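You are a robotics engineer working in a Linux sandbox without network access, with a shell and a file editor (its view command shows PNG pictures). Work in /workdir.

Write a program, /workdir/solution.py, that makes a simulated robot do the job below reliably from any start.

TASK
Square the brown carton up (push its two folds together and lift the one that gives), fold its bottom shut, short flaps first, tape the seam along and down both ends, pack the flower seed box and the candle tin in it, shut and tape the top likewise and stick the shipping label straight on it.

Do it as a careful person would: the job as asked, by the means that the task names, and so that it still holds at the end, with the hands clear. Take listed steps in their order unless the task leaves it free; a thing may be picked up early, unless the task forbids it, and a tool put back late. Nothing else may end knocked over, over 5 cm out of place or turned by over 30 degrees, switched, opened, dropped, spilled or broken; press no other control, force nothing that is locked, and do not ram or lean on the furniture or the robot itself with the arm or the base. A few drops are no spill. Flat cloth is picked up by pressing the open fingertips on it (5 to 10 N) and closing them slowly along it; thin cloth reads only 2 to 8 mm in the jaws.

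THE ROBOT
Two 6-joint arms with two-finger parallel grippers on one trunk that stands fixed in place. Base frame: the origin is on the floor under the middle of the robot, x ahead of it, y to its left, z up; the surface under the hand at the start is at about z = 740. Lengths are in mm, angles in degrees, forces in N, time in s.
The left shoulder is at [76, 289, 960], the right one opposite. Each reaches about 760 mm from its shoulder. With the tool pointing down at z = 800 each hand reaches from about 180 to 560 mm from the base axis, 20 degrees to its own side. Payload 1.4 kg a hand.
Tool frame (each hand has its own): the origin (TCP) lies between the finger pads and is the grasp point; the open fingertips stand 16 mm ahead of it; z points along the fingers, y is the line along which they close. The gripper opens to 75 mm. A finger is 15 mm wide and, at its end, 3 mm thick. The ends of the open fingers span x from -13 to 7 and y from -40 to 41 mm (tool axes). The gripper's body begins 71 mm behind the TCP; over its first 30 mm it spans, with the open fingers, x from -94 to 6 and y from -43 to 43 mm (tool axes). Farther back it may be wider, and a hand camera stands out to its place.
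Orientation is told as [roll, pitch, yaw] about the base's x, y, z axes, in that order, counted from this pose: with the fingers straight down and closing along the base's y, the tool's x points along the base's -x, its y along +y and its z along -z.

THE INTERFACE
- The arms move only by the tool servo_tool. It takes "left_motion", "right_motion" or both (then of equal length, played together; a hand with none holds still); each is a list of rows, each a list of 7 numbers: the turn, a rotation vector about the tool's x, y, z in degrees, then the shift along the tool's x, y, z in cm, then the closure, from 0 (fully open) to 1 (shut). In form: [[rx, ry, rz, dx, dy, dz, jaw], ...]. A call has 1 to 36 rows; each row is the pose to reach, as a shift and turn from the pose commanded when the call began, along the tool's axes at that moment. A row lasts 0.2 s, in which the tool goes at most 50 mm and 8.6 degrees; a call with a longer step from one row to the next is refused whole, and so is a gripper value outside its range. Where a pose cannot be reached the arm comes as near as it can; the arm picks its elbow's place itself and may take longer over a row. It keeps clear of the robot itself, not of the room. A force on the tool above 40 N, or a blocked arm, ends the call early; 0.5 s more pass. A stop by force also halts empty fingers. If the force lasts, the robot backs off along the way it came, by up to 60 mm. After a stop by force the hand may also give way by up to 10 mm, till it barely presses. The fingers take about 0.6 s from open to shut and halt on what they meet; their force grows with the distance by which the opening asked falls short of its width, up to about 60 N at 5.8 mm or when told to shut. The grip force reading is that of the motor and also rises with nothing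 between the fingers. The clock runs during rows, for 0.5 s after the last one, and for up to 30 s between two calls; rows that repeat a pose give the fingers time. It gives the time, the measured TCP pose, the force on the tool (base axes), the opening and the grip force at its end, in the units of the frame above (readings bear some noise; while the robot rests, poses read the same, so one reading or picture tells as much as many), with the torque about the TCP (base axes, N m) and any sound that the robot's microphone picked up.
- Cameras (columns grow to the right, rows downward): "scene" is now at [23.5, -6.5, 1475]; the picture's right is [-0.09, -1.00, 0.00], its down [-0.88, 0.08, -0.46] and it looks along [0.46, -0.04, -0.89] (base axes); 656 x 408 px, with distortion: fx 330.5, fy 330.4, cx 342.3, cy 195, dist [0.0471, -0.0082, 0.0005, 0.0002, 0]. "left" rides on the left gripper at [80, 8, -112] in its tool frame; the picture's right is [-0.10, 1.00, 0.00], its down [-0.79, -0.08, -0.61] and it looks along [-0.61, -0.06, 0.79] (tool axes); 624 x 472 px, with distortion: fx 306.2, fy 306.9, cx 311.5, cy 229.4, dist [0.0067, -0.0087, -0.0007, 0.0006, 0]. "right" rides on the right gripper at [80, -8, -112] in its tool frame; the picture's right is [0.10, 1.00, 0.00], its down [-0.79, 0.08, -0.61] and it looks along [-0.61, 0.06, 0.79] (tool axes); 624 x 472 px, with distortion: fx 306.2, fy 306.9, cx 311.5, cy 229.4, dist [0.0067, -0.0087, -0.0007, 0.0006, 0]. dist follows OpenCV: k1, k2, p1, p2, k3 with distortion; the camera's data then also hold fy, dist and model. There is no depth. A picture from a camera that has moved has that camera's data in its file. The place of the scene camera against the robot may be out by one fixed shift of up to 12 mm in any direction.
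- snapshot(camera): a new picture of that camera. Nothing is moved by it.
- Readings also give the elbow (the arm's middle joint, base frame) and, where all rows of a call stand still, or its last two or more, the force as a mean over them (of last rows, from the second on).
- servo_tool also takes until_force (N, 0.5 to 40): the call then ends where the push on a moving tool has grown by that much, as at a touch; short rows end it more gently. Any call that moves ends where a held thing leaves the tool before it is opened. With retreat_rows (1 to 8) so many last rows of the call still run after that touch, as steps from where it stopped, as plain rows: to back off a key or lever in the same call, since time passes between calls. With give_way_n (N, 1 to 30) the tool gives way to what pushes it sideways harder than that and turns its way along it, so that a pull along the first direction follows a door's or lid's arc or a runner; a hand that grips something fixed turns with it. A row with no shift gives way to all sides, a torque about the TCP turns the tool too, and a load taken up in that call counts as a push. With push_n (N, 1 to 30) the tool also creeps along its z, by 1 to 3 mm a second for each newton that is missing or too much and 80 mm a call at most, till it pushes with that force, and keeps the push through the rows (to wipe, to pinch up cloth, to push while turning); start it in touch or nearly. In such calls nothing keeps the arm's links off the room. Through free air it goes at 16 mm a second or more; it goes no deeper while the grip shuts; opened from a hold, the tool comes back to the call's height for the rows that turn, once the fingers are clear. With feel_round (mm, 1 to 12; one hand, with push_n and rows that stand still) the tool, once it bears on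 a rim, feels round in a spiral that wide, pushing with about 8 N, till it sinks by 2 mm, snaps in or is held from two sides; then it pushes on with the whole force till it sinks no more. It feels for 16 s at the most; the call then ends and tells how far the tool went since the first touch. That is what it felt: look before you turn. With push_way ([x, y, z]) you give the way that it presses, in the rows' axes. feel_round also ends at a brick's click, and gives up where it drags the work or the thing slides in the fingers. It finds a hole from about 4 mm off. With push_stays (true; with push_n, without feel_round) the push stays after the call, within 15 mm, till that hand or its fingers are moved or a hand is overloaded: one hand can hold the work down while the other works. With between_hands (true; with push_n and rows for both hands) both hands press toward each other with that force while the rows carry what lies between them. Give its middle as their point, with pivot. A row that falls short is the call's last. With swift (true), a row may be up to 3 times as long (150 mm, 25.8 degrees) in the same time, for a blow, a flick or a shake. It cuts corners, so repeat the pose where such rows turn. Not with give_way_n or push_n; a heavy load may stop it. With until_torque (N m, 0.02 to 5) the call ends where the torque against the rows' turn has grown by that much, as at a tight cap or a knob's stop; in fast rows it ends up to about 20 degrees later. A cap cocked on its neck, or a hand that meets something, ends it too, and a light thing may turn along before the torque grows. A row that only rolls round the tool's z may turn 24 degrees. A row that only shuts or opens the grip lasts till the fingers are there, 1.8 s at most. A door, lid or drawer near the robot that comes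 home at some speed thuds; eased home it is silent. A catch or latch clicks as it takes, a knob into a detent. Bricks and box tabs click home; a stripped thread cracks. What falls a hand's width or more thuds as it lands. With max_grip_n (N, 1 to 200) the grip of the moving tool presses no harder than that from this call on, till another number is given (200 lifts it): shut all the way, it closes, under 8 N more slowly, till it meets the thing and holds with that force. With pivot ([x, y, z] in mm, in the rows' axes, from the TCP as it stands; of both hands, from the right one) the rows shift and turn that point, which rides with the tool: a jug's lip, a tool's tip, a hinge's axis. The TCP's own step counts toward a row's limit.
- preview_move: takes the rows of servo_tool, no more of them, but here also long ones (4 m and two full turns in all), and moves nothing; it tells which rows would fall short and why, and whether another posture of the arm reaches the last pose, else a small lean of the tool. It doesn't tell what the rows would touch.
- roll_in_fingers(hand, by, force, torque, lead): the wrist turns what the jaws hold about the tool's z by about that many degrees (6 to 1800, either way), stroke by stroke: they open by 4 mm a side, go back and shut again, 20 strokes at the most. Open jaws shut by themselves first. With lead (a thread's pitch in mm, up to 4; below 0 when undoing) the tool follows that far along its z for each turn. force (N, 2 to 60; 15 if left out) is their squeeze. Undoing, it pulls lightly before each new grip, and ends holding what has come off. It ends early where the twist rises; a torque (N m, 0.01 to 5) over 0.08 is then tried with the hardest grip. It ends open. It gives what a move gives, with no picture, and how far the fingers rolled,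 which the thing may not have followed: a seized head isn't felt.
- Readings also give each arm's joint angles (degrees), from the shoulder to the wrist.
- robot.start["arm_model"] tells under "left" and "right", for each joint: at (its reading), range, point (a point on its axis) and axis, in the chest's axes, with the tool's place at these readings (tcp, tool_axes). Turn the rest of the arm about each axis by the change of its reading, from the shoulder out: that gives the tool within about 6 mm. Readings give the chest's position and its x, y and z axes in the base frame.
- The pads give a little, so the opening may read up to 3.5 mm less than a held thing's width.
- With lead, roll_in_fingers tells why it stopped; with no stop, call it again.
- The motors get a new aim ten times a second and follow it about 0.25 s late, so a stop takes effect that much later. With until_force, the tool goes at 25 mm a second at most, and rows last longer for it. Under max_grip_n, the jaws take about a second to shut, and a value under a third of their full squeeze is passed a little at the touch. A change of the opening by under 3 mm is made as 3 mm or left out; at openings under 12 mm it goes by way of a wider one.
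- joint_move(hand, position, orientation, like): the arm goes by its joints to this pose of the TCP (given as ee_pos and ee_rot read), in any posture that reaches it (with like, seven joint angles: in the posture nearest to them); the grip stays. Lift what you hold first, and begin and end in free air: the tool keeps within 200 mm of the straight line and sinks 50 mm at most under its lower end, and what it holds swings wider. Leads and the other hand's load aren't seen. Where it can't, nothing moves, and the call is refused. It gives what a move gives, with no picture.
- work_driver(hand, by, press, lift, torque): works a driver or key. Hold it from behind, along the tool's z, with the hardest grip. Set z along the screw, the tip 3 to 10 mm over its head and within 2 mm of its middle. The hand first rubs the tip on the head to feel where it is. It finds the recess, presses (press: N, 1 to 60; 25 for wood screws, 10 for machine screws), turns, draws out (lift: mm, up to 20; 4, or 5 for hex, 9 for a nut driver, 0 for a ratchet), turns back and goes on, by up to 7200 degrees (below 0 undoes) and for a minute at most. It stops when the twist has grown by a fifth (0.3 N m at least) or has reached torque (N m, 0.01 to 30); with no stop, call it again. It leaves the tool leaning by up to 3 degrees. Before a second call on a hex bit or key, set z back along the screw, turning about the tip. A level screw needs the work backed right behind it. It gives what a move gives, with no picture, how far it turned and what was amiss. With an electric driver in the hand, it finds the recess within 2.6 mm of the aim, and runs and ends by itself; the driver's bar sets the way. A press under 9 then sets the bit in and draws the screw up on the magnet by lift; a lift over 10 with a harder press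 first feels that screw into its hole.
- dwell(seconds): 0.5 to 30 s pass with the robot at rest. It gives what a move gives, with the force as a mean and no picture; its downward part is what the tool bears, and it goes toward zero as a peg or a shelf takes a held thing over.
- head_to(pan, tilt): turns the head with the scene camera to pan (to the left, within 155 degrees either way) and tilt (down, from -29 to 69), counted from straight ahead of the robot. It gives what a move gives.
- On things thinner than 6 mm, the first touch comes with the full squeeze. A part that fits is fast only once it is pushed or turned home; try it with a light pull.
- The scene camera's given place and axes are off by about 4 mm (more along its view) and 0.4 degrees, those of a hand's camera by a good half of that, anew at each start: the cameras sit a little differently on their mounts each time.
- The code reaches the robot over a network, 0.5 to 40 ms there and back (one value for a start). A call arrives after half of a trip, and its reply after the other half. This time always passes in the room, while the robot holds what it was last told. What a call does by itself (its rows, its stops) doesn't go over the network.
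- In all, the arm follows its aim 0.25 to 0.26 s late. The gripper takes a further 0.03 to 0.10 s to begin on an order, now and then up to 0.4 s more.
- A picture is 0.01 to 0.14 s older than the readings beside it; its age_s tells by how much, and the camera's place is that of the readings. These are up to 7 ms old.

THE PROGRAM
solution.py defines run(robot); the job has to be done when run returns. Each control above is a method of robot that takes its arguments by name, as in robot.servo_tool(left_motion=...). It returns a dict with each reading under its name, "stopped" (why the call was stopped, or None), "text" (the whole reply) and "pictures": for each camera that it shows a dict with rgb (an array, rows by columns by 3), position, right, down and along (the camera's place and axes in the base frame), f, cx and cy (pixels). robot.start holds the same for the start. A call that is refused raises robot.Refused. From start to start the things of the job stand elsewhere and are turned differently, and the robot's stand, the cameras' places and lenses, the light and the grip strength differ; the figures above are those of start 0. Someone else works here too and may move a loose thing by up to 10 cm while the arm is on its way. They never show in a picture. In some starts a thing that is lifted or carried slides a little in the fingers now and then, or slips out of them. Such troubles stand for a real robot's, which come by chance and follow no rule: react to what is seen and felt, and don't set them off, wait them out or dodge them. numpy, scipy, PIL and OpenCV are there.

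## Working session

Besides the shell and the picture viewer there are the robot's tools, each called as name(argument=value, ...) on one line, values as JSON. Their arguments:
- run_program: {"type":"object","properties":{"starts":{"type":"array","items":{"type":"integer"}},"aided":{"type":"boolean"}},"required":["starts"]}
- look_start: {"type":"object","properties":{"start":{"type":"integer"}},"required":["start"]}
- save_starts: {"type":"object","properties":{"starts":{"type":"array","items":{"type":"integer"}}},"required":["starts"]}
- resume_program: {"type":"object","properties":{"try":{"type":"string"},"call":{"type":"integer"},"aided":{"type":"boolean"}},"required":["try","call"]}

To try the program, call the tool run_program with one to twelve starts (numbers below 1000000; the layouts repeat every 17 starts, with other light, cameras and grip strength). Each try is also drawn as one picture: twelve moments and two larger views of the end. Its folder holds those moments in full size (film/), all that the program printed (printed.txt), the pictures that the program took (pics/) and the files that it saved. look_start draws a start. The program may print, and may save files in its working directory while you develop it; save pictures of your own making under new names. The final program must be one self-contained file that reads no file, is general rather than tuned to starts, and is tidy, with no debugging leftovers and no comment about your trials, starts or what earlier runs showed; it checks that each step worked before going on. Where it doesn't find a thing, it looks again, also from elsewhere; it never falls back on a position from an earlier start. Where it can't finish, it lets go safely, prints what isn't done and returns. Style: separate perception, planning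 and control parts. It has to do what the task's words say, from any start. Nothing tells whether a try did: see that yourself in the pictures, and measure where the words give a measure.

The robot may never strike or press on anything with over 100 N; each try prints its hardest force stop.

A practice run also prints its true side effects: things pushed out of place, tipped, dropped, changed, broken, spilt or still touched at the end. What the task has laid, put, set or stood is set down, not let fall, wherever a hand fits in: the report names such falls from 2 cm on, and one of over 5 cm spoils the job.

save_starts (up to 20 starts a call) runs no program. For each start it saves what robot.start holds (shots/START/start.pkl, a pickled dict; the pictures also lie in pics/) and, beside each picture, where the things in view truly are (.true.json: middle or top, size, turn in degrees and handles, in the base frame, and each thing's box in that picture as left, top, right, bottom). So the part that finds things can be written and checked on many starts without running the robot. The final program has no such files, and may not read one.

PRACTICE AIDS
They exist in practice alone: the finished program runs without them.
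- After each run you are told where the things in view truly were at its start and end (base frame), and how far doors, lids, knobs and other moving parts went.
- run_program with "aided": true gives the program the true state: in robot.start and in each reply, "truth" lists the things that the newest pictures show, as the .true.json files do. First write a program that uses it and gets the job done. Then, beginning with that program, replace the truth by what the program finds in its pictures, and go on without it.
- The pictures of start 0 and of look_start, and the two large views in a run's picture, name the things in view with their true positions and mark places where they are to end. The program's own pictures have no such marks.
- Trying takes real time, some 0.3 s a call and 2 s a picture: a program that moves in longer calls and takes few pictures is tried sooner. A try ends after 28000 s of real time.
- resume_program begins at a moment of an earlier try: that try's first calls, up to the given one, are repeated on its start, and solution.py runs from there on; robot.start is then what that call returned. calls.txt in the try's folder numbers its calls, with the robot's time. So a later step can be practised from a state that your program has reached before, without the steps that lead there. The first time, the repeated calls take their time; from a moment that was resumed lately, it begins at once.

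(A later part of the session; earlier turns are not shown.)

```bash
cd /workdir && cat dev/lg.sh; sed -n '/== step 12/,$p' runs/134_start175/log.txt | cut -c1-220 | head -120; sed -n 426,530p src/e_job.py
```

```text
#!/bin/bash
# lg.sh run [from step] [to step]: compact log
awk -v a="${2:-0}" -v b="${3:-99}" '/== step/{s=$5} s>=a && s<=b' /workdir/runs/$1*/log.txt | sed -E 's/ +/ /g; s/\[ /[/g; s/\. / /g; s/\.\]/]/g' | awk '{k=$0; sub(/^[0-9]+ [0-9]+s /,"",k); if(k!=p) print; p=k}' | cut -c1-200
730 758s == step 12 pack the flower seed box
730 758s find carton [384.8 -42.8 -90.7] [92.  2.  2.  1.] q0.93
730 758s find flower seed box [381.5 214.4  61. ] [] q0.75
730 758s best_grip left flower seed box 15.3
732 767s held_up -3,2,-2
736 769s !! trouble: the flower seed box has been moved
742 778s held_up -3,-1,0
743 778s find carton [385.  -42.8 -90.6] [92.  2.  2.  1.] q0.92
743 778s find flower seed box [412.6 138.7  61.6] [] q0.64
743 778s best_grip left flower seed box -27.6
743 778s best_grip left flower seed box 4.6
743 778s best_grip right flower seed box -31.0
745 782s held_up -3,-2,0
751 785s approach left flower seed box [410.2 140.3  61.6]
763 792s grip left 47.4 8.8 -5,1,-4
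763 792s !! trouble: the flower seed box is not between the fingers
769 799s held_up -4,-1,-1
770 799s find carton [384.9 -42.7 -90.8] [92.  2.  2. -2.] q0.92
770 799s find flower seed box [420.5 132.2  60.2] [] q0.64
770 799s best_grip left flower seed box -33.2
770 799s best_grip left flower seed box -0.4
770 799s best_grip right flower seed box -36.6
772 803s held_up -1,-1,2
780 806s approach left flower seed box [418.5 133.7  59.9]
792 814s grip left 46.6 7.9 -8,0,-5
792 814s !! trouble: the flower seed box is not between the fingers
798 821s held_up 0,-3,1
799 821s find carton [384.9 -42.7 -90.5] [92.  2.  2.  1.] q0.93
802 824s find flower seed box [429.1 125.4  59.3] [] q0.61
802 824s best_grip left flower seed box -39.4
802 824s best_grip left flower seed box -9.2
802 824s best_grip right flower seed box -42.1
805 832s held_up -46,7,7
806 833s RESYNC left
812 836s settle ('left', '459,153,840', 'lag', '-39,7,13', '13,63,46,86,57,-112')
812 836s !! trouble: the left hand is held up by something
820 848s held_up 1,0,1
821 848s find carton [384.9 -42.6 -90.7] [92.  2.  2.  1.] q0.93
821 848s find flower seed box [428.9 125.1  59.4] [] q0.62
821 848s best_grip left flower seed box -39.9
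821 848s best_grip left flower seed box -6.7
821 848s best_grip right flower seed box -42.8
823 852s held_up 3,0,4
831 855s approach left flower seed box [427.  127.1  58.7]
843 863s grip left 47.7 8.2 -4,0,-3
843 863s !! trouble: the flower seed box is not between the fingers
849 870s held_up 2,0,1
849 870s !! not done: pack the flower seed box

    def best_grip(self, hand, item, leans, rolls):
        """The best grip with the opening of the jaws for it, and its comfort."""
        grips = item.grips(leans, rolls)
        options = [[item.frame @ grip, item.frame @ above(grip)] for grip, _, _ in grips]
        obstacles = [TABLE_TOP, *self.at_table(item), *(self.carton_blocks() if self.state != 'flat' else [])]
        costs = [0.05 * lean + 0.3 * abs(roll) + 5 * item.failures_with(grip) for grip, lean, roll in grips]
        for gap in (OPENING, item.size[1] + 15):
            best, ease = best_of(self.rig.arm[hand], options, costs, gap, obstacles)
            if ease > 5:
                break
        return (grips[best][0], gap), ease

    def pick(self, hand, item, grip, gap):
        rig = self.rig
        item.tried.append(item.frame @ grip)
        item.frame = self.reach_for(hand, item.name, item.shape, item.frame, above(grip), grip, gap)
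        if abs(rig.grip(hand, item.force) - item.size[1] + 1.5) > 6:
            raise Trouble(f'the {item.name} is not between the fingers')
        self.holding[hand], item.tried = (item, grip), []
        rig.arm[hand].carry(carried_balls(grip, item.balls()))
        rig.move({hand: shift(0, 0, 100) @ item.frame @ grip}, 15)

    def release(self, hand, gap):
        self.rig.jaws(hand, gap, 5)
        self.rig.arm[hand].carry()
        del self.holding[hand]

    def free_spot(self, hand, item, grip):
        """A frame where this grip can set the thing down and the left hand take it again; for that hand, out of the way."""
        taken = [*self.carton_blocks(), *(other.block() for other in self.items if other is not item and not other.packed)]
        least, liked = (self.places.busy_to + 25, (360, 220)) if hand == 'left' else (-40, (380, 60))
        spots = [vec(x, y, TABLE) for x in range(240, 541, 20) for y in np.arange(least, 420, 20)]
        spots = [p for p in spots if min(block.distance(p) for block in taken) > 75]
        spots = sorted(spots, key=lambda p: 0.1 * math.dist(p[:2], liked) - min(self.table.room(p[None])[0], 60))[:40]
        frames = np.array([on_table(p[0], p[1], yaw) for p in spots for yaw in range(-180, 180, 20)])
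        obstacles, balls = [TABLE_TOP, *self.fixtures(), *taken], hand_balls(OPENING)
        down = comfort(self.rig.arm[hand], frames @ grip, balls, obstacles)
        later_grips = item.grips([item.lean], [0])[::3 if len(item.headings) > 2 else 1]
        again = np.max([comfort(self.rig.left, frames @ later, balls, obstacles) for later, _, _ in later_grips], 0)
        room = np.minimum(self.table.room(frames[:, :3, 3]), 60)
        return frames[np.argmax(2 * np.minimum(down, 10) + 2 * np.minimum(again, 10) + 0.5 * room - 0.002 * np.arange(len(frames)))]

    def put_down(self, hand):
        rig = self.rig
        item, grip = self.holding[hand]
        spot = self.free_spot(hand, item, grip)
        self.go(hand, shift(0, 0, 90) @ spot @ grip, gentle=True)
        rig.move({hand: shift(0, 0, 15) @ spot @ grip}, 15)
        rig.settle(hand)
        rig.move({hand: shift(0, 0, -1) @ spot @ grip}, 5)
        self.release(hand, OPENING)
        item.frame = spot
        rig.move({hand: shift(0, 0, 80) @ spot @ grip}, 20)

    def move_item(self, item):
        choices = {hand: self.best_grip(hand, item, range(0, 51, 10), (0, -10, 10, -20, 20)) for hand in HANDS}
        hand = 'left' if choices['left'][1] > min(choices['right'][1], 4) - 1 else 'right'
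        self.pick(hand, item, *choices[hand][0])
        self.put_down(hand)

    def set_aside(self, item):
        item.frame = self.find(item.name, item.find).frame
        if item.frame[1, 3] > self.places.busy_to and self.best_grip('left', item, [item.lean], [0])[1] > 5:
            return True
        self.move_item(item)
        return False

    def pack(self, item):
        rig = self.rig
        self.observe('upright')
        if item.packed:
            seen = item.find(self.overview())
            inside = seen.frame is None or np.all(np.abs(apply(inv(self.carton.frame), seen.frame[:3, 3])[:2]) < (125, 100))
            item.packed = inside or seen.quality < 0.5
            return item.packed
        if not self.relocate(self.places.top_across):
            return False
        item.frame = self.find(item.name, item.find).frame
        grip, ease = self.best_grip('left', item, [item.lean], [0])
        if ease < 2:
            self.move_item(item)
            return False
        self.pick('left', item, *grip)
        way = [reach_in(facing(self.carton.frame, -90), *point) for point in item.way]
        self.go('left', way[0], gentle=True)
        rig.settle('left')
        self.confirm()
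        for goal in way[1:]:
            rig.move(dict(left=goal), 10, 3)
            if rig.held_up('left', 18):
                raise Trouble(f'the {item.name} does not go in')
        self.release('left', item.size[1] + 7)
        item.packed = True
        rig.move(dict(left=way[-2::-1]), 12, 3)
        return False

    # From a flat carton to a tube that stands bottom up.

    def ready_to_square(self, frame):
        room = comfort(self.rig.right, lift_pose(frame, 275, 0), hand_balls(7), self.at_table())
        return apart(frame, self.places.flat, 200) < (32 if room > 1 else 12)

    def fetch(self):
        self.observe('flat')
```

```bash
cd /workdir && ls runs/134_start175/pics | grep png | tail -22 | tr '\n' ' '; grep -n "^class Item" -A52 src/c_planning.py; grep -h "grip left" runs/134_start17[5-9]/log.txt | head -30; grep -n "def box_shape" -A8 src/b_perception.py
```

```text
504_scene.png 514_right.png 520_right.png 553_scene.png 554_scene.png 700_scene.png 711_scene.png 740_scene.png 751_scene.png 768_scene.png 774_left.png 781_scene.png 789_left.png 795_left.png 808_scene.png 818_left.png 824_left.png 837_scene.png 839_scene.png 859_scene.png 869_left.png 875_left.png 477:class Item:
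478-    """A thing to be packed: how it is found and held, and its way into the carton."""
479-
480-    def __init__(self, name, shape, find, size, headings, force, off_middle, way):
481-        self.name, self.shape, self.find, self.size = name, shape, find, size
482-        self.headings, self.force, self.off_middle, self.way = headings, force, off_middle, way
483-        self.lean = way[-1][3]
484-        self.frame, self.packed, self.tried = None, False, []
485-
486-    def block(self):
487-        return Block(self.frame, (-self.size[0] / 2, -self.size[1] / 2, 0), (self.size[0] / 2, self.size[1] / 2, self.size[2]))
488-
489-    def grips(self, leans, rolls):
490-        """Grips in the thing's frame, with their lean and roll."""
491-        return [(reach_in(spin(heading), self.off_middle, 0, 32, lean, roll), lean, roll)
492-                for heading, lean, roll in product(self.headings, leans, rolls)]
493-
494-    def failures_with(self, grip):
495-        return sum(apart(self.frame @ grip, other) < 45 for other in self.tried)
496-
497-    def balls(self):
498-        reach = (self.size[0] - self.size[1]) / 2
499-        return np.array([(x, 0, 21, self.size[1] / 2 + 6) for x in (-reach, 0, reach)])
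500-
501-
502-def make_items():
503-    """Both go side by side into the carton's middle, where the short flaps can be bent down past them."""
504-    box = [(14, 15, 240, 28, 4), (14, 18, 170, 16, 8), (14, 24, 125, 10, 12), (16, 33, 85, 8, 18), (17, 42, 43, 8, 19)]
505-    tin = [(14, -5, 240, 26, 0), (14, -10, 170, 16, -1), (15, -15, 120, 11, -4), (17, -18, 85, 9, -6), (17, -18, 39, 8, -6)]
506-    return [Item('flower seed box', box_shape, find_box, (85, 42, 40), (0, 180), 12, 19, box),
507-            Item('candle tin', tin_shape, find_tin, (55, 55, 42), range(0, 360, 15), 15, 0, tin)]
508-
509-
510-def above(grip):
511-    """The pose from which a grip is made; the hand's camera sees the whole thing from there."""
512-    return grip @ shift(0, 0, -78 / math.sqrt(-grip[2, 2]))
513-
514-
515-LABEL_STYLES = list(product((1, -1), (0, 12, -12, 24, -24)))
516-PEEL = ((-5, 10), (-15, 20), (-30, 40), (-45, 70), (-50, 130))
517-
518-
519-def label_pose(frame, x, z, pitch, style):
520-    """A hand that closes up and down, at a point of a frame under the label's near edge."""
521-    camera_side, swing = style
522-    return frame @ pose((x, 0, z), ry(pitch) @ rz(swing) @ aim(X, camera_side * Y))
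523-
524-
525-def label_spot(carton, hand):
526-    """Where the label's middle is to be: on this hand's half of the carton's top."""
527-    return facing(carton, 0) @ shift(0, 25 * SIDE[hand], SHUT_TOP[True])
528-
529-
51 65s best_grip left flower seed box 14.1
73 106s grip left 41.4 12.1 -1,-1,3
90 130s best_grip left flower seed box 15.3
90 130s best_grip left candle tin 15.0
108 144s grip left 54.4 10.9 -2,0,1
125 166s best_grip left candle tin 8.8
730 758s best_grip left flower seed box 15.3
743 778s best_grip left flower seed box -27.6
743 778s best_grip left flower seed box 4.6
763 792s grip left 47.4 8.8 -5,1,-4
770 799s best_grip left flower seed box -33.2
770 799s best_grip left flower seed box -0.4
792 814s grip left 46.6 7.9 -8,0,-5
802 824s best_grip left flower seed box -39.4
802 824s best_grip left flower seed box -9.2
821 848s best_grip left flower seed box -39.9
821 848s best_grip left flower seed box -6.7
843 863s grip left 47.7 8.2 -4,0,-3
52 72s best_grip left flower seed box 16.0
72 111s grip left 41.5 10.7 2,-3,1
95 133s best_grip left flower seed box 14.8
95 133s best_grip left candle tin 12.4
636 683s best_grip left flower seed box 15.3
656 699s grip left 41.5 12.1 0,0,0
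684 729s best_grip left candle tin 6.3
701 749s grip left 54.6 13.4 0,0,-1
1075 1075s grip left 0.3 49.7 0,-2,-11
53 76s best_grip left flower seed box 16.0
73 114s grip left 41.2 11.9 1,-2,4
92 136s best_grip left flower seed box 15.3
164:def box_shape():
165-    """Its ends look green or not, as the light falls on them."""
166-    ends = [corners((x, -21, 20), (x, 21, 40)) for x in (-42.5, 42.5)]
167-    return dict(thing=[corners((-42.5, -21, 0), (42.5, 21, 40))], green=[corners((-42.5, -21, 39), (42.5, 21, 40)), *ends])
168-
169-
170-def tin_shape():
171-    return dict(thing=[cylinder(0, 0, 27.5, 0, 42)], yellow=[cylinder(0, 0, 25, 41, 42)])
172-
```

```bash
cd /workdir && cat src/d_control.py
```

```text
# ========================================================================================= control

class OutOfReach(Trouble):
    """A move was not made because an arm would have fallen short."""


class Arm:
    """State of one arm: what was commanded, what is read, and the calibration between them."""
    FRICTION = vec(0.2, 0.6, 0.6, 0.35, 0.35, 0.4)
    STIFFNESS = np.radians(vec(80, 80, 80, 10, 10, 10))

    def __init__(self, name, start):
        self.name = name
        self.model = self.told = ArmModel(start['arm_model'][name], np.array(start['chest position']))
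        self.offset, self.trim = np.zeros(6), np.zeros(6)
        self.carry()
        self.update(start)
        self.forget()
        self.gap, self.gripping = self.width, False

    def update(self, reply):
        self.reading = pose(reply[f'{self.name}_ee_pos'], from_rpy(reply[f'{self.name}_ee_rot']))
        self.width = float(reply[f'{self.name}_grip_width'])

    def calibrate(self, calibration):
        self.model, self.offset, _ = calibration.arm(self.name, calibration.x)
        self.goal = self.pose

    def carry(self, balls=NOTHING, load=(0, 0, 0, 0), point=(0, 0, 14)):
        """Tells the shape and the weight (place, N) of what the tool holds, and the point with which it pushes."""
        self.carried, self.load, self.point = balls, vec(*load), vec(*point)

    def forget(self):
        self.command, self.goal, self.lead, self.push = self.reading, self.pose, np.zeros(6), np.zeros(3)

    def learn(self):
        """Takes what the joints lack of their goals into the trim."""
        error = self.model.ik(self.goal) - self.q
        self.trim = np.clip(self.trim + 0.8 * error, -3, 3)
        self.lead = np.clip(self.lead + 1.5 * error, -self.FRICTION, self.FRICTION)

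    def needed_push(self, way, most):
        """The push, mainly along a way, that would bring the tool's point to its goal against a steady resistance."""
        J = self.model.jacobian(self.q, self.point)
        compliance = J.T @ (J / self.STIFFNESS[:, None]) / (1000 * math.radians(1))
        force = self.push + 0.8 * np.linalg.solve(compliance, self.lag)
        aside = force - force @ way * way
        along = self.push @ way + 0.8 * self.lag @ way / (way @ compliance @ way)
        return np.clip(along, 0, most) * way + aside * 3.5 / max(np.linalg.norm(aside), 3.5)

    @property
    def lag(self):
        return apply(self.goal, self.point) - apply(self.pose, self.point)

    @property
    def q(self):
        return self.told.ik(self.reading) + self.offset

    @property
    def pose(self):
        return self.model.fk(self.q)

    def as_obstacle(self):
        return OtherArm(self.model, self.q, self.width, self.carried)

    def commands(self, path, push):
        """What to command so that the tool truly follows the path, against its friction and a growing push."""
        before, out = self.model.ik(self.goal), []
        for q, force in zip(self.model.ik(np.array(path)), np.linspace(self.push, push, len(path) + 1)[1:]):
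            self.lead = np.clip(self.lead + 3 * (q - before), -self.FRICTION, self.FRICTION)
            before = q
            torques = self.model.torques(q, force, self.point) + self.model.torques(q, self.load[3] * Z, self.load[:3])
            out.append(self.told.bent(q - self.offset + self.lead + self.trim + torques / self.STIFFNESS))
        self.goal, self.push = path[-1], np.array(push, float)
        return list(self.told.fk(np.clip(out, self.told.lo + 1, self.told.hi - 1)))


class Rig:
    """Moves both arms along paths of true poses, and takes pictures."""

    def __init__(self, robot):
        self.robot = robot
        self.arm = {hand: Arm(hand, robot.start) for hand in HANDS}
        self.left, self.right = self.arm['left'], self.arm['right']
        self.calibration = Calibration({hand: arm.told for hand, arm in self.arm.items()})
        self.sounds = []

    def take(self, reply):
        self.sounds += str(reply.get('heard') or '').replace(',', ' ').split()
        for arm in self.arm.values():
            arm.update(reply)
        return reply

    def dwell(self, seconds):
        self.take(self.robot.dwell(seconds=seconds))

    def come_to_rest(self):
        for _ in range(5):
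            before = [arm.reading for arm in self.arm.values()]
            self.dwell(0.5)
            if all(apart(T, arm.reading) < 0.8 for T, arm in zip(before, self.arm.values())):
                break

    def held_up(self, hand, by):
        """Tells whether a hand stays that far from its goal, also when it has stopped swinging."""
        if np.linalg.norm(self.arm[hand].lag) > by:
            self.come_to_rest()
        return np.linalg.norm(self.arm[hand].lag) > by

    def look(self, camera='scene', with_loads=False):
        """Takes a picture and blanks the arms in it, and what they carry unless that is to be seen."""
        if camera in HANDS or with_loads:
            self.come_to_rest()
        picture = self.robot.snapshot(camera=camera)['pictures'][camera]
        view = View(picture, camera, self.arm[camera].reading if camera in HANDS else None)
        view.T = self.calibration.camera(view)
        for hand, arm in self.arm.items():
            view.hide(arm_solids(arm.model, arm.q, arm.width, NOTHING if with_loads else arm.carried, hand == camera))
        return view

    def send(self, commands, gaps, strict=False, **options):
        """Plays commanded poses. A strict move is left out if it would fall short."""
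        before, rows = {hand: self.arm[hand].command for hand in commands}, []
        for i in range(len(next(iter(commands.values())))):
            parts = max(len(line(before[hand], path[i], 49, 8.4)) for hand, path in commands.items())
            rows += [{hand: (blend(before[hand], path[i], (k + 1) / parts), gaps[hand][i]) for hand, path in commands.items()}
                     for k in range(parts)]
            before = {hand: path[i] for hand, path in commands.items()}
        for first in range(0, len(rows), 36):
            chunk = rows[first:first + 36]
            motions = {f'{hand}_motion': [self.row(hand, *row[hand]) for row in chunk] for hand in commands}
            forecast = self.robot.preview_move(**motions)['text']
            if strict and 'fall short' in forecast:
                for hand in commands:
                    self.arm[hand].goal = self.arm[hand].pose
                raise OutOfReach('an arm has no free way')
            for hand in commands:
                self.arm[hand].command, self.arm[hand].gap = chunk[-1][hand]
            reply = self.take(self.robot.servo_tool(**motions, **options))
            stopped = str(reply['stopped'] or '')
            let_go = re.search(r'row (\d+) \((\w+) hand\): the held thing left', stopped)
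            harmless = not stopped or let_go and not self.arm[let_go[2]].gripping
            if let_go:
                self.arm[let_go[2]].gripping = False
            for hand in commands:
                if stopped or f'{hand} hand would fall short' in forecast or f'{hand} hand out of reach' in reply['text']:
                    self.resync(hand, harmless)
            if not harmless:
                raise Trouble(stopped.split(';')[0])
            if stopped:
                rest = rows[first + int(let_go[1]) - 1:]
                return self.send(*[{hand: [row[hand][i] for row in rest] for hand in commands} for i in (0, 1)], **options)

    def row(self, hand, command, gap):
        step = inv(self.arm[hand].command) @ command
        return [float(x) for x in (*logr(step[:3, :3]), *step[:3, 3] / 10, np.clip(1 - gap / OPENING, 0, 1))]

    def resync(self, hand, keep_goal):
        """Makes the commanded pose known again after a move that did not end as told."""
        arm = self.arm[hand]
        goal, push = arm.goal, arm.push
        arm.forget()
        try:
            self.take(self.robot.joint_move(hand=hand, position=arm.command[:3, 3].tolist(),
                                            orientation=to_rpy(arm.command[:3, :3]).tolist()))
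        except self.robot.Refused:
            pass
        if keep_goal:
            arm.goal, arm.push = goal, push

    def play(self, paths, gaps=None, push=None, **options):
        """Follows one true pose a row with each hand."""
        n = max(len(path) for path in paths.values())
        commands, opening = {}, {}
        for hand, path in paths.items():
            arm = self.arm[hand]
            commands[hand] = arm.commands(list(path) + [path[-1]] * (n - len(path)), (push or {}).get(hand, arm.push))
            opening[hand] = np.broadcast_to((gaps or {}).get(hand, arm.gap), n)
        self.send(commands, opening, **options)

    def move(self, goals, step=40.0, turn=7.0, rows=0, gaps=None, push=None):
        """Straight lines to a pose, or through a list of poses, for each hand."""
        paths = {}
        for hand, stops in goals.items():
            before, paths[hand] = self.arm[hand].goal, []
            for T in stops if isinstance(stops, list) else [stops]:
                paths[hand] += line(before, T, step, turn, rows)
                before = T
        self.play(paths, gaps, push)

    def press(self, rows=3, **forces):
        """Changes the hands' pushes where they stand."""
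        self.play({hand: [self.arm[hand].goal] * rows for hand in forces}, push=forces)

    def travel(self, hand, goal, obstacles, gap=None, gentle=False):
        """Goes to a pose through free air."""
        arm = self.arm[hand]
        gap = arm.gap if gap is None else gap
        balls = np.vstack([hand_balls(max(gap, arm.width)), arm.carried])
        obstacles = [*obstacles, *BODY, self.arm[OTHER[hand]].as_obstacle()]
        for margin in (25, 45, 70):
            way, miss = find_route(arm, arm.model.ik(arm.goal), arm.model.ik(goal), balls, obstacles, margin)
            if miss > margin:
                break
            try:
                rows = rows_along(arm.model, way, *((25, 5) if gentle else (40, 7)))
                self.play({hand: rows}, {hand: gap}, {hand: 0 * Z}, strict=True)
            except OutOfReach:
                continue
            if self.held_up(hand, 18):
                arm.trim = np.zeros(6)
                self.resync(hand, False)
                self.move({hand: goal}, 10)
            return
        raise OutOfReach(f'the {hand} arm has no free way')

    def settle(self, *hands, tries=3):
        """Trims the commands till the hands are at their goals; for free air only."""
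        before = {self.arm[hand]: (self.arm[hand].lag, self.arm[hand].trim) for hand in hands}
        for count in range(tries):
            off = [arm for arm in before if np.linalg.norm(arm.lag) > 1.5]
            if not off:
                break
            for arm in off:
                arm.learn()
            self.play({arm.name: [arm.goal] for arm in off})
            for arm, (lag, trim) in before.items():
                if count and np.linalg.norm(arm.lag) > 12 and arm.lag @ lag > 0.8 * lag @ lag:
                    arm.trim = trim
                    raise Trouble(f'the {arm.name} hand is held up by something')

    def creep(self, hand, path):
        """Follows a way in free air and trims the commands as it goes, so that the joints' friction does not turn round."""
        for goal in path[:-1]:
            self.play({hand: [goal] * 2})
            self.arm[hand].learn()
        self.play({hand: [path[-1]] * 2})

    def insist(self, ways, most, balanced=dict):
        """Pushes harder along these ways till the hands are at their goals."""
        for _ in range(3):
            if max(np.linalg.norm(self.arm[hand].lag) for hand in ways) > 4:
                self.press(2, **balanced({hand: self.arm[hand].needed_push(way, most) for hand, way in ways.items()}))

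    def jaws(self, hand, gap, rows=4, **options):
        self.arm[hand].gripping = False
        self.send({hand: [self.arm[hand].command] * rows}, {hand: [gap] * rows}, **options)

    def grip(self, hand, force):
        self.jaws(hand, 0, 7, max_grip_n=force)
        self.arm[hand].gripping = True
        return self.arm[hand].width
```

```bash
cd /workdir && P=runs/134_start175/pics; python3 dev/show.py tmp/a.png 3 1 $P/781_scene.png:200,110,400,260 $P/789_left.png $P/795_left.png $P/859_scene.png:200,110,400,260 $P/869_left.png $P/875_left.png; cat dev/show.py; sed -n 794,803p runs/134_start175/calls.txt | cut -c1-300
```

```text
#!/usr/bin/env python3
"""show.py out cols scale files... ; hand pictures are turned upright; file:x0,y0,x1,y1 crops"""
import sys, cv2, numpy as np, os
out, cols, sc = sys.argv[1], int(sys.argv[2]), float(sys.argv[3])
ims = []
for f in sys.argv[4:]:
    crop = None
    if ':' in f:
        f, c = f.split(':'); crop = list(map(int, c.split(',')))
    im = cv2.imread(f)
    if ('_left' in f or '_right' in f) and not os.environ.get('RAW'): im = im[::-1, ::-1].copy()
    if crop: im = im[crop[1]:crop[3], crop[0]:crop[2]]
    im = cv2.resize(im, None, fx=sc, fy=sc, interpolation=cv2.INTER_CUBIC if sc > 1 else cv2.INTER_AREA)
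    cv2.putText(im, os.path.basename(f)[:-4], (3, 14), 0, 0.5, (0, 255, 255), 1)
    ims.append(im)
h = max(i.shape[0] for i in ims); w = max(i.shape[1] for i in ims)
ims = [cv2.copyMakeBorder(i, 0, h - i.shape[0], 0, w - i.shape[1], 0) for i in ims]
while len(ims) % cols: ims.append(np.zeros_like(ims[0]))
cv2.imwrite(out, np.vstack([np.hstack(ims[i:i + cols]) for i in range(0, len(ims), cols)]))
794 815.4 s servo_tool
795 815.4 s preview_move
796 817.1 s servo_tool
797 817.1 s preview_move
798 820.9 s servo_tool
799 820.9 s snapshot
800 822.8 s head_to
801 822.8 s snapshot
802 823.9 s head_to
803 824.4 s preview_move
```

View /workdir/tmp/a.png

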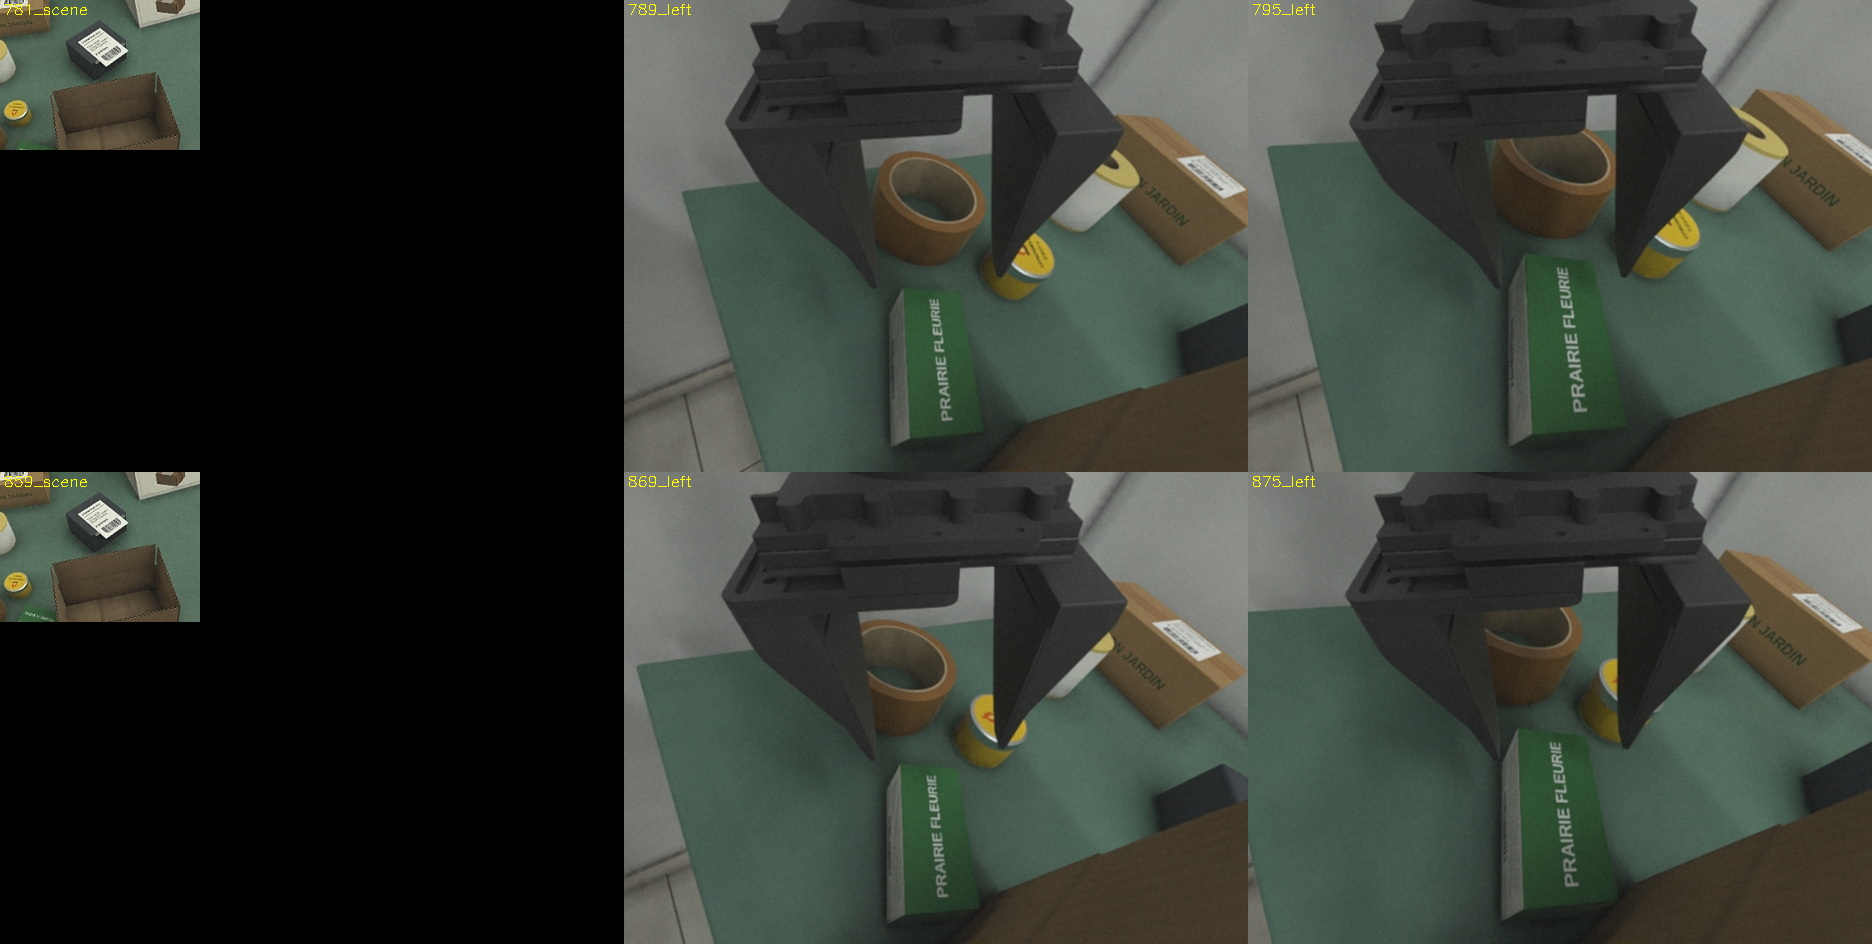

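```bash
cd /workdir && dev/lg.sh 134_start184 14 15 | cut -c1-170; cat dev/rl.sh; grep -h "held thing left\|HEARD thud" runs/1[0-3]*/log.txt | sed -E 's/^[0-9]+ [0-9]+s //; s/row [0-9]+//' | sort | uniq -c
```

```text
871 886s == step 14 fold the top shut
871 886s find carton [383.3 -76.5 -91.2] [92 2 2 1] q0.82
873 893s held_up -1,0,1
875 896s held_up -3,2,-8
878 896s refit q0.76 d0
886 900s insist 4N 2/-1,-1,-2 4N 0/-1,0,-1
888 902s insist 4N 2/-1,-1,-2 4N 1/0,0,0
890 903s insist 4N -0/-1,2,-1 4N -1/1,-2,0
892 904s insist 4N 1/-2,3,-2 4N -1/1,-2,0
894 905s insist 4N 1/-3,2,-1 4N -3/2,0,3
896 907s insist 4N -2/-1,-1,1 4N -4/1,1,4
904 912s insist 3N -5/0,-4,3 3N -3/1,3,1
910 915s insist 4N 3/1,2,-3 4N 3/1,-2,-3
917 942s held_up 1,0,0
919 945s held_up -1,2,-1
920 945s find carton [383.4 -76.5 -91.1] [92 87 2 -1] q0.87
922 953s held_up -2,0,1
925 954s refit q0.88 d1
929 959s grip right 3.2 18.9 1,0,1
937 972s held_up -1,0,-2
938 972s find carton [425.7 -110.6 12.9] [94 88 -3 1] q0.87
940 979s held_up 0,-1,0
942 982s held_up -1,0,-2
945 983s refit q0.78 d1
959 989s insist 7N 1/1,1,1
963 991s insist 8N 1/1,2,0
965 992s insist 8N -1/2,-2,0
973 996s insist 5N -4/3,-3,3
977 998s insist 5N 0/3,-3,0
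983 1002s insist 7N 2/1,-1,-1
985 1003s insist 7N 1/1,-2,0
987 1004s insist 7N -1/1,2,0
989 1005s insist 7N -2/0,4,0
997 1010s insist 6N -4/0,2,4
1004 1024s held_up 1,0,0
1006 1027s held_up -1,0,-4
1007 1027s find carton [424.7 -109.7 13.3] [94 88 50 53] q0.92
1007 1027s == step 15 tape the top
1007 1027s find carton [424.8 -109.7 13.2] [94 86 50 52] q0.92
1007 1027s find tape gun [592.5 -643.1 -12.5] [0] q0.75
1009 1032s held_up -2,3,-6
1013 1034s approach right tape gun [606.7 -644.1 -12.2]
1025 1043s grip right 22.1 16.9 -2,2,-3
1027 1045s grip right 21.8 58.9 -2,2,-3
1032 1049s held_up 0,-1,10
1038 1066s held_up -1,2,2
1045 1069s refit q0.38 d35
1045 1069s roller off [5.5 -0.3 5 ]
1046 1069s refit q0.91 d0
1048 1073s held_up -1,2,-2
1062 1081s roll 133 -60 [132 0 -63] 
1064 1082s roll 123 -64 [129 -1 -69] 
1066 1083s roll 125 -64 [125 -0 -62] r
1068 1084s HEARD snap, rip
1068 1084s roll 125 -60 [125 -0 -58] sr
1070 1085s roll 125 -55 [125 -0 -56] 
1072 1086s roll 125 -48 [125 0 -47] 
1074 1087s roll 125 -41 [126 -0 -43] r
1076 1088s roll 125 -34 [126 -1 -39] 
1078 1089s roll 125 -27 [126 -1 -31] 
1080 1090s roll 125 -21 [126 -1 -27] 
1082 1091s roll 125 -15 [126 -0 -22] r
1084 1092s roll 127 -10 [131 -2 -13] 
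1086 1093s roll 127 16 [130 1 13] 
1088 1095s roll 102 16 [104 1 9] 
1090 1096s roll 102 9 [106 2 7] 
1092 1097s roll 102 9 [105 1 5] 
1094 1098s roll 90 9 [90 1 5] 
1096 1099s roll 78 9 [78 1 5] 
1098 1100s HEARD snap, rip
1098 1100s roll 66 9 [66 0 4] sr
1100 1101s roll 58 9 [58 -0 4] 
1104 1104s held_up 2,-2,2
1106 1105s roll 46 9 [46 0 4] 
1108 1106s roll 34 9 [33 -0 4] 
1110 1107s roll 22 9 [20 0 4] 
1112 1108s roll 10 9 [9 1 4] 
1114 1109s roll 10 18 [13 0 15] 
1116 1112s roll 78 16 [80 -2 13] 
1118 1113s roll 78 9 [80 -0 6] 
1120 1114s roll 78 9 [79 -1 4] r
1122 1115s roll 66 9 [69 -0 4] 
1124 1116s roll 54 9 [57 0 4] r
1126 1117s roll 42 9 [43 1 3] 
1128 1118s roll 30 9 [33 0 4] r
1130 1119s roll 18 9 [19 2 3] 
1132 1120s roll 6 9 [7 1 3] 
1134 1121s roll -6 9 [-6 1 3] 
1136 1122s roll -18 9 [-18 0 3] 
1138 1123s roll -18 18 [-15 -0 14] 
1140 1125s roll 42 16 [43 -3 11] 
1142 1126s roll 42 9 [48 -1 5] 
1144 1128s roll 42 9 [46 -3 2] r
1146 1128s roll 30 9 [34 0 2] r
1148 1129s roll 18 9 [21 1 2] 
1150 1130s roll 6 9 [10 1 2] 
1152 1131s roll -6 9 [-5 1 2] 
1154 1132s roll -18 9 [-17 1 1] 
1156 1134s roll -18 18 [-15 2 13] 
1158 1136s roll 42 16 [44 -3 9] 
1160 1137s roll 42 9 [50 -1 5] 
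1162 1138s roll 42 9 [48 -3 2] r
1164 1139s roll 30 9 [34 -0 1] r
1166 1140s roll 18 9 [23 0 1] 
1168 1141s roll 6 9 [10 1 1] 
1170 1142s roll -6 9 [-2 0 1] 
1172 1143s roll -18 9 [-15 -0 0] 
1172 1143s !! trouble: the tape does not come off the roll
1182 1157s held_up 2,-2,2
1194 1172s held_up 2,1,0
1196 1175s held_up 0,-1,1
1197 1175s find carton [425.4 -109.6 13.2] [94 89 78 89] q0.96
1197 1175s tape length -217
1197 1175s find tape gun [586.9 -644.2 -12.7] [0] q0.74
1199 1179s held_up -1,2,-2
1207 1182s approach right tape gun [602.7 -646.9 -12.8]
1221 1192s grip right 22.1 17.3 -6,2,-3
1223 1194s grip right 21.8 58.1 -6,2,-3
1228 1198s held_up 1,-1,9
1234 1214s held_up 0,2,3
1240 1217s refit q0.44 d26
1240 1217s roller off [6.4 -6.5 6.3]
1241 1217s refit q0.96 d1
1243 1221s held_up 0,0,0
1253 1227s roll 133 -60 [133 1 -57] 
1255 1228s roll 123 -64 [133 -1 -60] 
1257 1230s roll 125 -64 [128 1 -61] 
1259 1230s roll 125 -60 [128 1 -57] 
1261 1231s roll 125 -55 [129 -0 -52] 
1263 1232s roll 125 -48 [129 0 -50] 
1265 1233s roll 125 -41 [129 0 -40] 
1267 1234s roll 125 -34 [129 -1 -37] 
1269 1235s roll 125 -27 [129 -1 -33] 
1271 1236s roll 125 -21 [129 -1 -29] 
1273 1237s roll 125 -15 [130 -0 -21] 
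1275 1238s roll 125 -10 [130 -1 -16] 
1277 1239s roll 125 -5 [115 10 -1] 
1279 1240s roll 127 -10 [134 -1 -2] 
1281 1241s roll 127 16 [133 0 26] 
1283 1242s roll 142 20 [147 -0 35] 
1291 1246s roll 133 -60 [140 -5 -63] 
1293 1248s roll 123 -64 [132 -2 -72] 
1295 1249s roll 125 -64 [127 0 -64] 
1297 1250s roll 125 -60 [127 0 -63] 
1299 1251s roll 125 -55 [127 0 -57] 
1301 1252s roll 125 -48 [127 -0 -54] 
1303 1252s roll 125 -41 [128 -0 -47] 
1305 1254s roll 125 -34 [128 -1 -41] 
1307 1254s roll 125 -27 [128 -1 -35] 
1309 1255s roll 125 -21 [128 -1 -30] 
1311 1256s roll 125 -15 [128 0 -25] 
1313 1257s roll 125 -10 [127 3 -9] 
1315 1259s roll 127 -10 [135 3 -8] 
1317 1260s roll 127 16 [134 -0 17] 
1319 1261s roll 142 20 [146 1 24] 
1329 1266s roll 133 -60 [138 -4 -59] 
1331 1267s roll 123 -64 [132 -1 -69] 
1333 1268s roll 125 -64 [125 1 -63] 
1335 1269s roll 125 -60 [125 1 -59] 
1337 1270s roll 125 -55 [125 1 -57] 
1339 1271s roll 125 -48 [126 0 -50] 
1341 1272s roll 125 -41 [126 -0 -44] 
1343 1273s roll 125 -34 [126 -0 -37] 
1345 1274s roll 125 -27 [126 -1 -34] 
1347 1274s roll 125 -21 [127 0 -26] 
1349 1275s roll 125 -15 [126 1 -21] 
1351 1276s roll 125 -10 [94 13 2] 
1353 1278s roll 127 -10 [132 -5 -4] 
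1355 1279s roll 127 16 [131 -4 18] 
1357 1280s roll 142 20 [144 -3 24] 
1357 1280s !! trouble: the tape does not stick
1367 1292s held_up 0,1,-1
1379 1309s held_up 1,0,0
1381 1312s held_up 1,0,1
1382 1312s find carton [435.1 -121.8 15 ] [94 88 79 90] q0.97
1382 1312s tape length -217
1382 1312s find tape gun [585.3 -642.2 -12.9] [0] q0.72
1384 1316s held_up 0,0,-2
1388 1318s approach right tape gun [599.9 -643.3 -12.9]
1400 1327s grip right 22.1 16.1 -4,3,-3
1402 1329s grip right 21.8 58.7 -4,3,-3
1407 1333s held_up 0,0,10
1413 1349s held_up -2,2,-1
1421 1352s refit q0.44 d25
1421 1352s roller off [7 -14.5 7.8]
1422 1352s refit q0.96 d1
1424 1356s held_up 0,2,-3
1436 1364s roll 133 -60 [133 3 -65] 
1438 1365s roll 123 -64 [132 1 -68] 
1440 1366s roll 125 -64 [128 2 -62] 
1442 1367s roll 125 -60 [128 1 -61] 
1444 1368s roll 125 -55 [128 1 -53] 
1446 1369s roll 125 -48 [128 0 -44] 
1448 1370s roll 125 -41 [128 0 -42] 
1450 1371s roll 125 -34 [129 -2 -33] 
1452 1372s roll 125 -27 [129 0 -23] 
1454 1373s roll 125 -21 [130 -1 -18] 
1456 1374s roll 125 -15 [130 -1 -14] 
1458 1375s roll 127 -10 [135 1 -10] 
1460 1376s roll 127 16 [141 -1 4] 
1462 1377s roll 142 20 [141 2 11] 
1472 1382s roll 133 -60 [138 -4 -61] 
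1474 1383s roll 123 -64 [132 -2 -66] 
1476 1384s HEARD rip, snap, rip
1476 1384s roll 125 -64 [126 1 -64] rsr
1478 1385s roll 125 -60 [127 -0 -62] 
1480 1386s roll 125 -55 [127 1 -60] 
1482 1387s roll 125 -48 [127 0 -47] 
1484 1388s roll 125 -41 [128 -1 -39] 
1486 1389s roll 125 -34 [128 0 -39] 
1488 1390s roll 125 -27 [129 -1 -31] 
1490 1391s roll 125 -21 [129 -1 -30] 
1492 1392s roll 125 -15 [129 -0 -26] 
1494 1393s roll 125 -10 [130 0 -12] 
1496 1394s roll 127 -10 [135 -1 -12] 
1498 1396s roll 127 16 [140 1 17] 
1500 1397s roll 102 16 [103 -0 9] 
1502 1398s roll 102 9 [105 0 5] 
1504 1399s roll 102 9 [100 -4 1] 
1506 1400s roll 90 9 [91 1 1] 
1508 1401s roll 78 9 [78 2 1] 
1510 1402s roll 66 9 [65 2 1] 
1512 1403s roll 58 9 [57 0 0] 
1514 1404s roll 58 20 [62 0 12] 
1516 1407s roll 142 20 [141 1 20] 
1526 1411s roll 133 -60 [138 -1 -60] 
1528 1412s roll 123 -64 [132 1 -67] 
1530 1414s roll 125 -64 [125 2 -63] 
1532 1415s roll 125 -60 [126 0 -61] 
1534 1416s roll 125 -55 [126 1 -58] 
1536 1417s roll 125 -48 [127 0 -52] 
1538 1418s roll 125 -41 [127 -1 -46] 
1540 1418s roll 125 -34 [128 -1 -40] 
1542 1419s roll 125 -27 [128 -2 -36] 
1544 1420s roll 125 -21 [129 -1 -29] 
1546 1421s roll 125 -15 [129 -1 -22] 
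1548 1422s roll 125 -10 [129 -0 -20] 
1550 1423s roll 125 -5 [129 0 -10] 
1552 1424s roll 127 -10 [135 -0 -14] 
1554 1426s roll 127 16 [141 -1 4] 
1556 1427s roll 102 16 [105 1 8] 
1558 1428s roll 102 9 [107 -0 6] 
1560 1429s roll 102 9 [103 -4 1] 
1562 1430s roll 90 9 [91 3 0] 
1564 1431s roll 78 9 [79 2 0] 
1566 1432s roll 66 9 [67 0 0] 
1568 1433s roll 58 9 [59 -1 -0] 
1570 1434s roll 58 20 [66 0 14] 
1572 1436s roll 142 20 [141 2 20] 
1572 1436s !! trouble: the tape does not stick
1584 1453s held_up 1,1,1
1596 1469s held_up 2,1,0
1598 1472s held_up 0,0,2
1599 1472s find carton [439.9 -129.6 16 ] [94 90 78 90] q0.96
1599 1472s tape length -217
1599 1472s find tape gun [583.8 -640.7 -13.6] [0] q0.73
1601 1477s held_up -1,1,-1
1609 1480s approach right tape gun [600.9 -642.8 -13.8]
1623 1490s grip right 22.1 16.0 -4,2,-3
1625 1492s grip right 21.8 58.1 -4,2,-3
1630 1496s held_up 0,-1,8
1636 1513s held_up -1,1,-1
1642 1515s refit q0.44 d28
1642 1515s roller off [8.3 -17.4 9.5]
1643 1515s refit q0.96 d0
1645 1519s held_up 0,2,-2
1657 1526s settle ('right', '541,-88,989', 'lag', '6,-2,11', '5,70,24,86,27,65')
1657 1526s !! trouble: the right hand is held up by something
1669 1543s held_up -1,1,1
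1681 1559s held_up 1,1,-1
1683 1562s held_up 1,0,2
1684 1562s find carton [446.5 -140.4 17.3] [94 89 78 90] q0.97
1684 1562s tape length -217
1684 1562s !! trouble: the tape does not hold
1684 1562s !! not done: tape the top
#!/bin/bash
/workdir/dev/lg.sh $1 $2 $2 | grep -E ' roll |!!' | awk '{$1="";$2="";$3=""; print}' | sed -E 's/^ +//; s/ \[/[/; s/-0([] ])/0\1/g' | tr '\n' ';' | cut -c1-${3:-2600}; echo
      8 !! trouble: stopped in  (left hand): the held thing left the tool
     10 !! trouble: stopped in  (right hand): the held thing left the tool
      7 HEARD thud
      1 HEARD thud, thud
      2 STOP stopped in  (left hand): the held thing left the tool; the commanded pose is now the measured one
      1 STOP stopped in  (left hand): the held thing left the tool; the commanded pose is now the measured one ('left', '267,17,853', '1,-4,-50', 'F', '0,0,1', 'q', '54,28,0,98,50,91,3')
      1 STOP stopped in  (left hand): the held thing left the tool; the commanded pose is now the measured one ('left', '293,246,871', '-3,-10,86', 'F', '0,0,0', 'q', '10,-5,0,134,49,100,96')
      1 STOP stopped in  (left hand): the held thing left the tool; the commanded pose is now the measured one ('left', '321,41,859', '-2,-1,9', 'F', '-1,1,-1', 'q', '39,30,0,95,53,90,49')
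      1 STOP stopped in  (left hand): the held thing left the tool; the commanded pose is now the measured one ('left', '427,-88,870', '-2,-21,5', 'F', '-2,2,-1', 'q', '48,60,0,40,66,105,50')
      1 STOP stopped in  (left hand): the held thing left the tool; the commanded pose is now the measured one ('left', '477,-87,869', '13,1,-149', 'F', '0,0,-1', 'q', '47,63,0,36,69,88,-102')
      1 STOP stopped in  (left hand): the held thing left the tool; the commanded pose is now the measured one ('left', '512,48,862', '0,-12,-50', 'F', '-3,2,0', 'q', '30,68,0,26,76,86,-20')
      1 STOP stopped in  (right hand): the held thing left the tool; the commanded pose is now the measured one ('left', '483,-126,937', '0,-51,-64', 'F', '-1,0,0', 'q', '42,43,0,68,20,73,-14') ('right', '198,-98,1062', '57,-15,-63', 'F', '0,0,0', 'q', '80,-44,0,132,55,139,116')
      1 STOP stopped in  (right hand): the held thing left the tool; the commanded pose is now the measured one ('right', '366,-400,812', '-6,-39,4', 'F', '1,0,-1', 'q', '-20,6,0,149,-13,81,-19')
      1 STOP stopped in  (right hand): the held thing left the tool; the commanded pose is now the measured one ('right', '391,-638,760', '0,-34,-4', 'F', '-1,0,2', 'q', '-51,44,0,99,12,66,-41')
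      1 STOP stopped in  (right hand): the held thing left the tool; the commanded pose is now the measured one ('right', '398,-648,758', '0,-34,-3', 'F', '0,2,1', 'q', '-51,47,0,94,14,66,-42')
      1 STOP stopped in  (right hand): the held thing left the tool; the commanded pose is now the measured one ('right', '398,-649,759', '0,-34,-4', 'F', '0,0,2', 'q', '-51,47,0,94,14,66,-41')
      1 STOP stopped in  (right hand): the held thing left the tool; the commanded pose is now the measured one ('right', '403,-650,759', '0,-35,-6', 'F', '0,-2,0', 'q', '-50,47,0,94,13,66,-39')
      1 STOP stopped in  (right hand): the held thing left the tool; the commanded pose is now the measured one ('right', '409,-654,819', '-4,-39,-1', 'F', '-1,2,0', 'q', '-51,39,0,95,16,64,-41')
      1 STOP stopped in  (right hand): the held thing left the tool; the commanded pose is now the measured one ('right', '417,-451,920', '20,-51,-29', 'F', '1,-1,2', 'q', '-32,-1,0,135,-4,69,-2')
      1 STOP stopped in  (right hand): the held thing left the tool; the commanded pose is now the measured one ('right', '418,-435,874', '-5,-50,-2', 'F', '0,0,0', 'q', '-24,3,0,140,-12,78,-14')
      1 STOP stopped in  (right hand): the held thing left the tool; the commanded pose is now the measured one ('right', '422,-466,938', '25,-48,-33', 'F', '-1,1,1', 'q', '-36,2,0,126,5,63,-2')
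      1 STOP stopped in  (right hand): the held thing left the tool; the commanded pose is now the measured one ('right', '441,-674,762', '-3,-34,-7', 'F', '0,1,2', 'q', '-48,54,0,81,17,71,-35')
      1 STOP stopped in  (right hand): the held thing left the tool; the commanded pose is now the measured one ('right', '444,-392,986', '18,-61,-23', 'F', '0,0,1', 'q', '-20,-11,0,134,-4,75,1')
      1 STOP stopped in  (right hand): the held thing left the tool; the commanded pose is now the measured one ('right', '446,-555,806', '-4,-37,16', 'F', '-1,2,1', 'q', '-39,36,0,102,16,63,-48')
      1 STOP stopped in  (right hand): the held thing left the tool; the commanded pose is now the measured one ('right', '466,-618,761', '-3,-35,6', 'F', '0,1,-1', 'q', '-42,51,0,87,16,67,-42')
      1 STOP stopped in  (right hand): the held thing left the tool; the commanded pose is now the measured one ('right', '481,-612,756', '3,-34,6', 'F', '-2,1,2', 'q', '-42,57,0,75,26,63,-43')
      1 STOP stopped in  (right hand): the held thing left the tool; the commanded pose is now the measured one ('right', '481,-614,757', '4,-34,6', 'F', '-1,1,2', 'q', '-42,57,0,74,28,62,-44')
      1 STOP stopped in  (right hand): the held thing left the tool; the commanded pose is now the measured one ('right', '509,-694,773', '-8,-37,21', 'F', '0,0,0', 'q', '-46,71,0,43,41,60,-58')
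      1 STOP stopped in  (right hand): the held thing left the tool; the commanded pose is now the measured one ('right', '521,-620,820', '-7,-39,15', 'F', '0,1,0', 'q', '-39,52,0,72,26,64,-44')
      1 STOP stopped in  (right hand): the held thing left the tool; the commanded pose is now the measured one ('right', '522,-617,825', '-8,-39,15', 'F', '-2,2,0', 'q', '-39,50,0,75,23,66,-43')
      1 STOP stopped in  (right hand): the held thing left the tool; the commanded pose is now the measured one ('right', '530,-670,766', '3,-36,-17', 'F', '0,0,0', 'q', '-41,66,0,55,25,73,-20')
      1 STOP stopped in  (right hand): the held thing left the tool; the commanded pose is now the measured one ('right', '536,-615,759', '2,-34,5', 'F', '-1,-2,1', 'q', '-38,66,0,56,33,65,-38')
      1 STOP stopped in  (right hand): the held thing left the tool; the commanded pose is now the measured one ('right', '540,-668,765', '2,-36,-16', 'F', '2,0,0', 'q', '-40,69,0,50,28,74,-20')
      1 STOP stopped in  (right hand): the held thing left the tool; the commanded pose is now the measured one ('right', '549,-643,760', '-1,-35,-10', 'F', '-1,1,1', 'q', '-37,67,0,55,26,76,-23')
```

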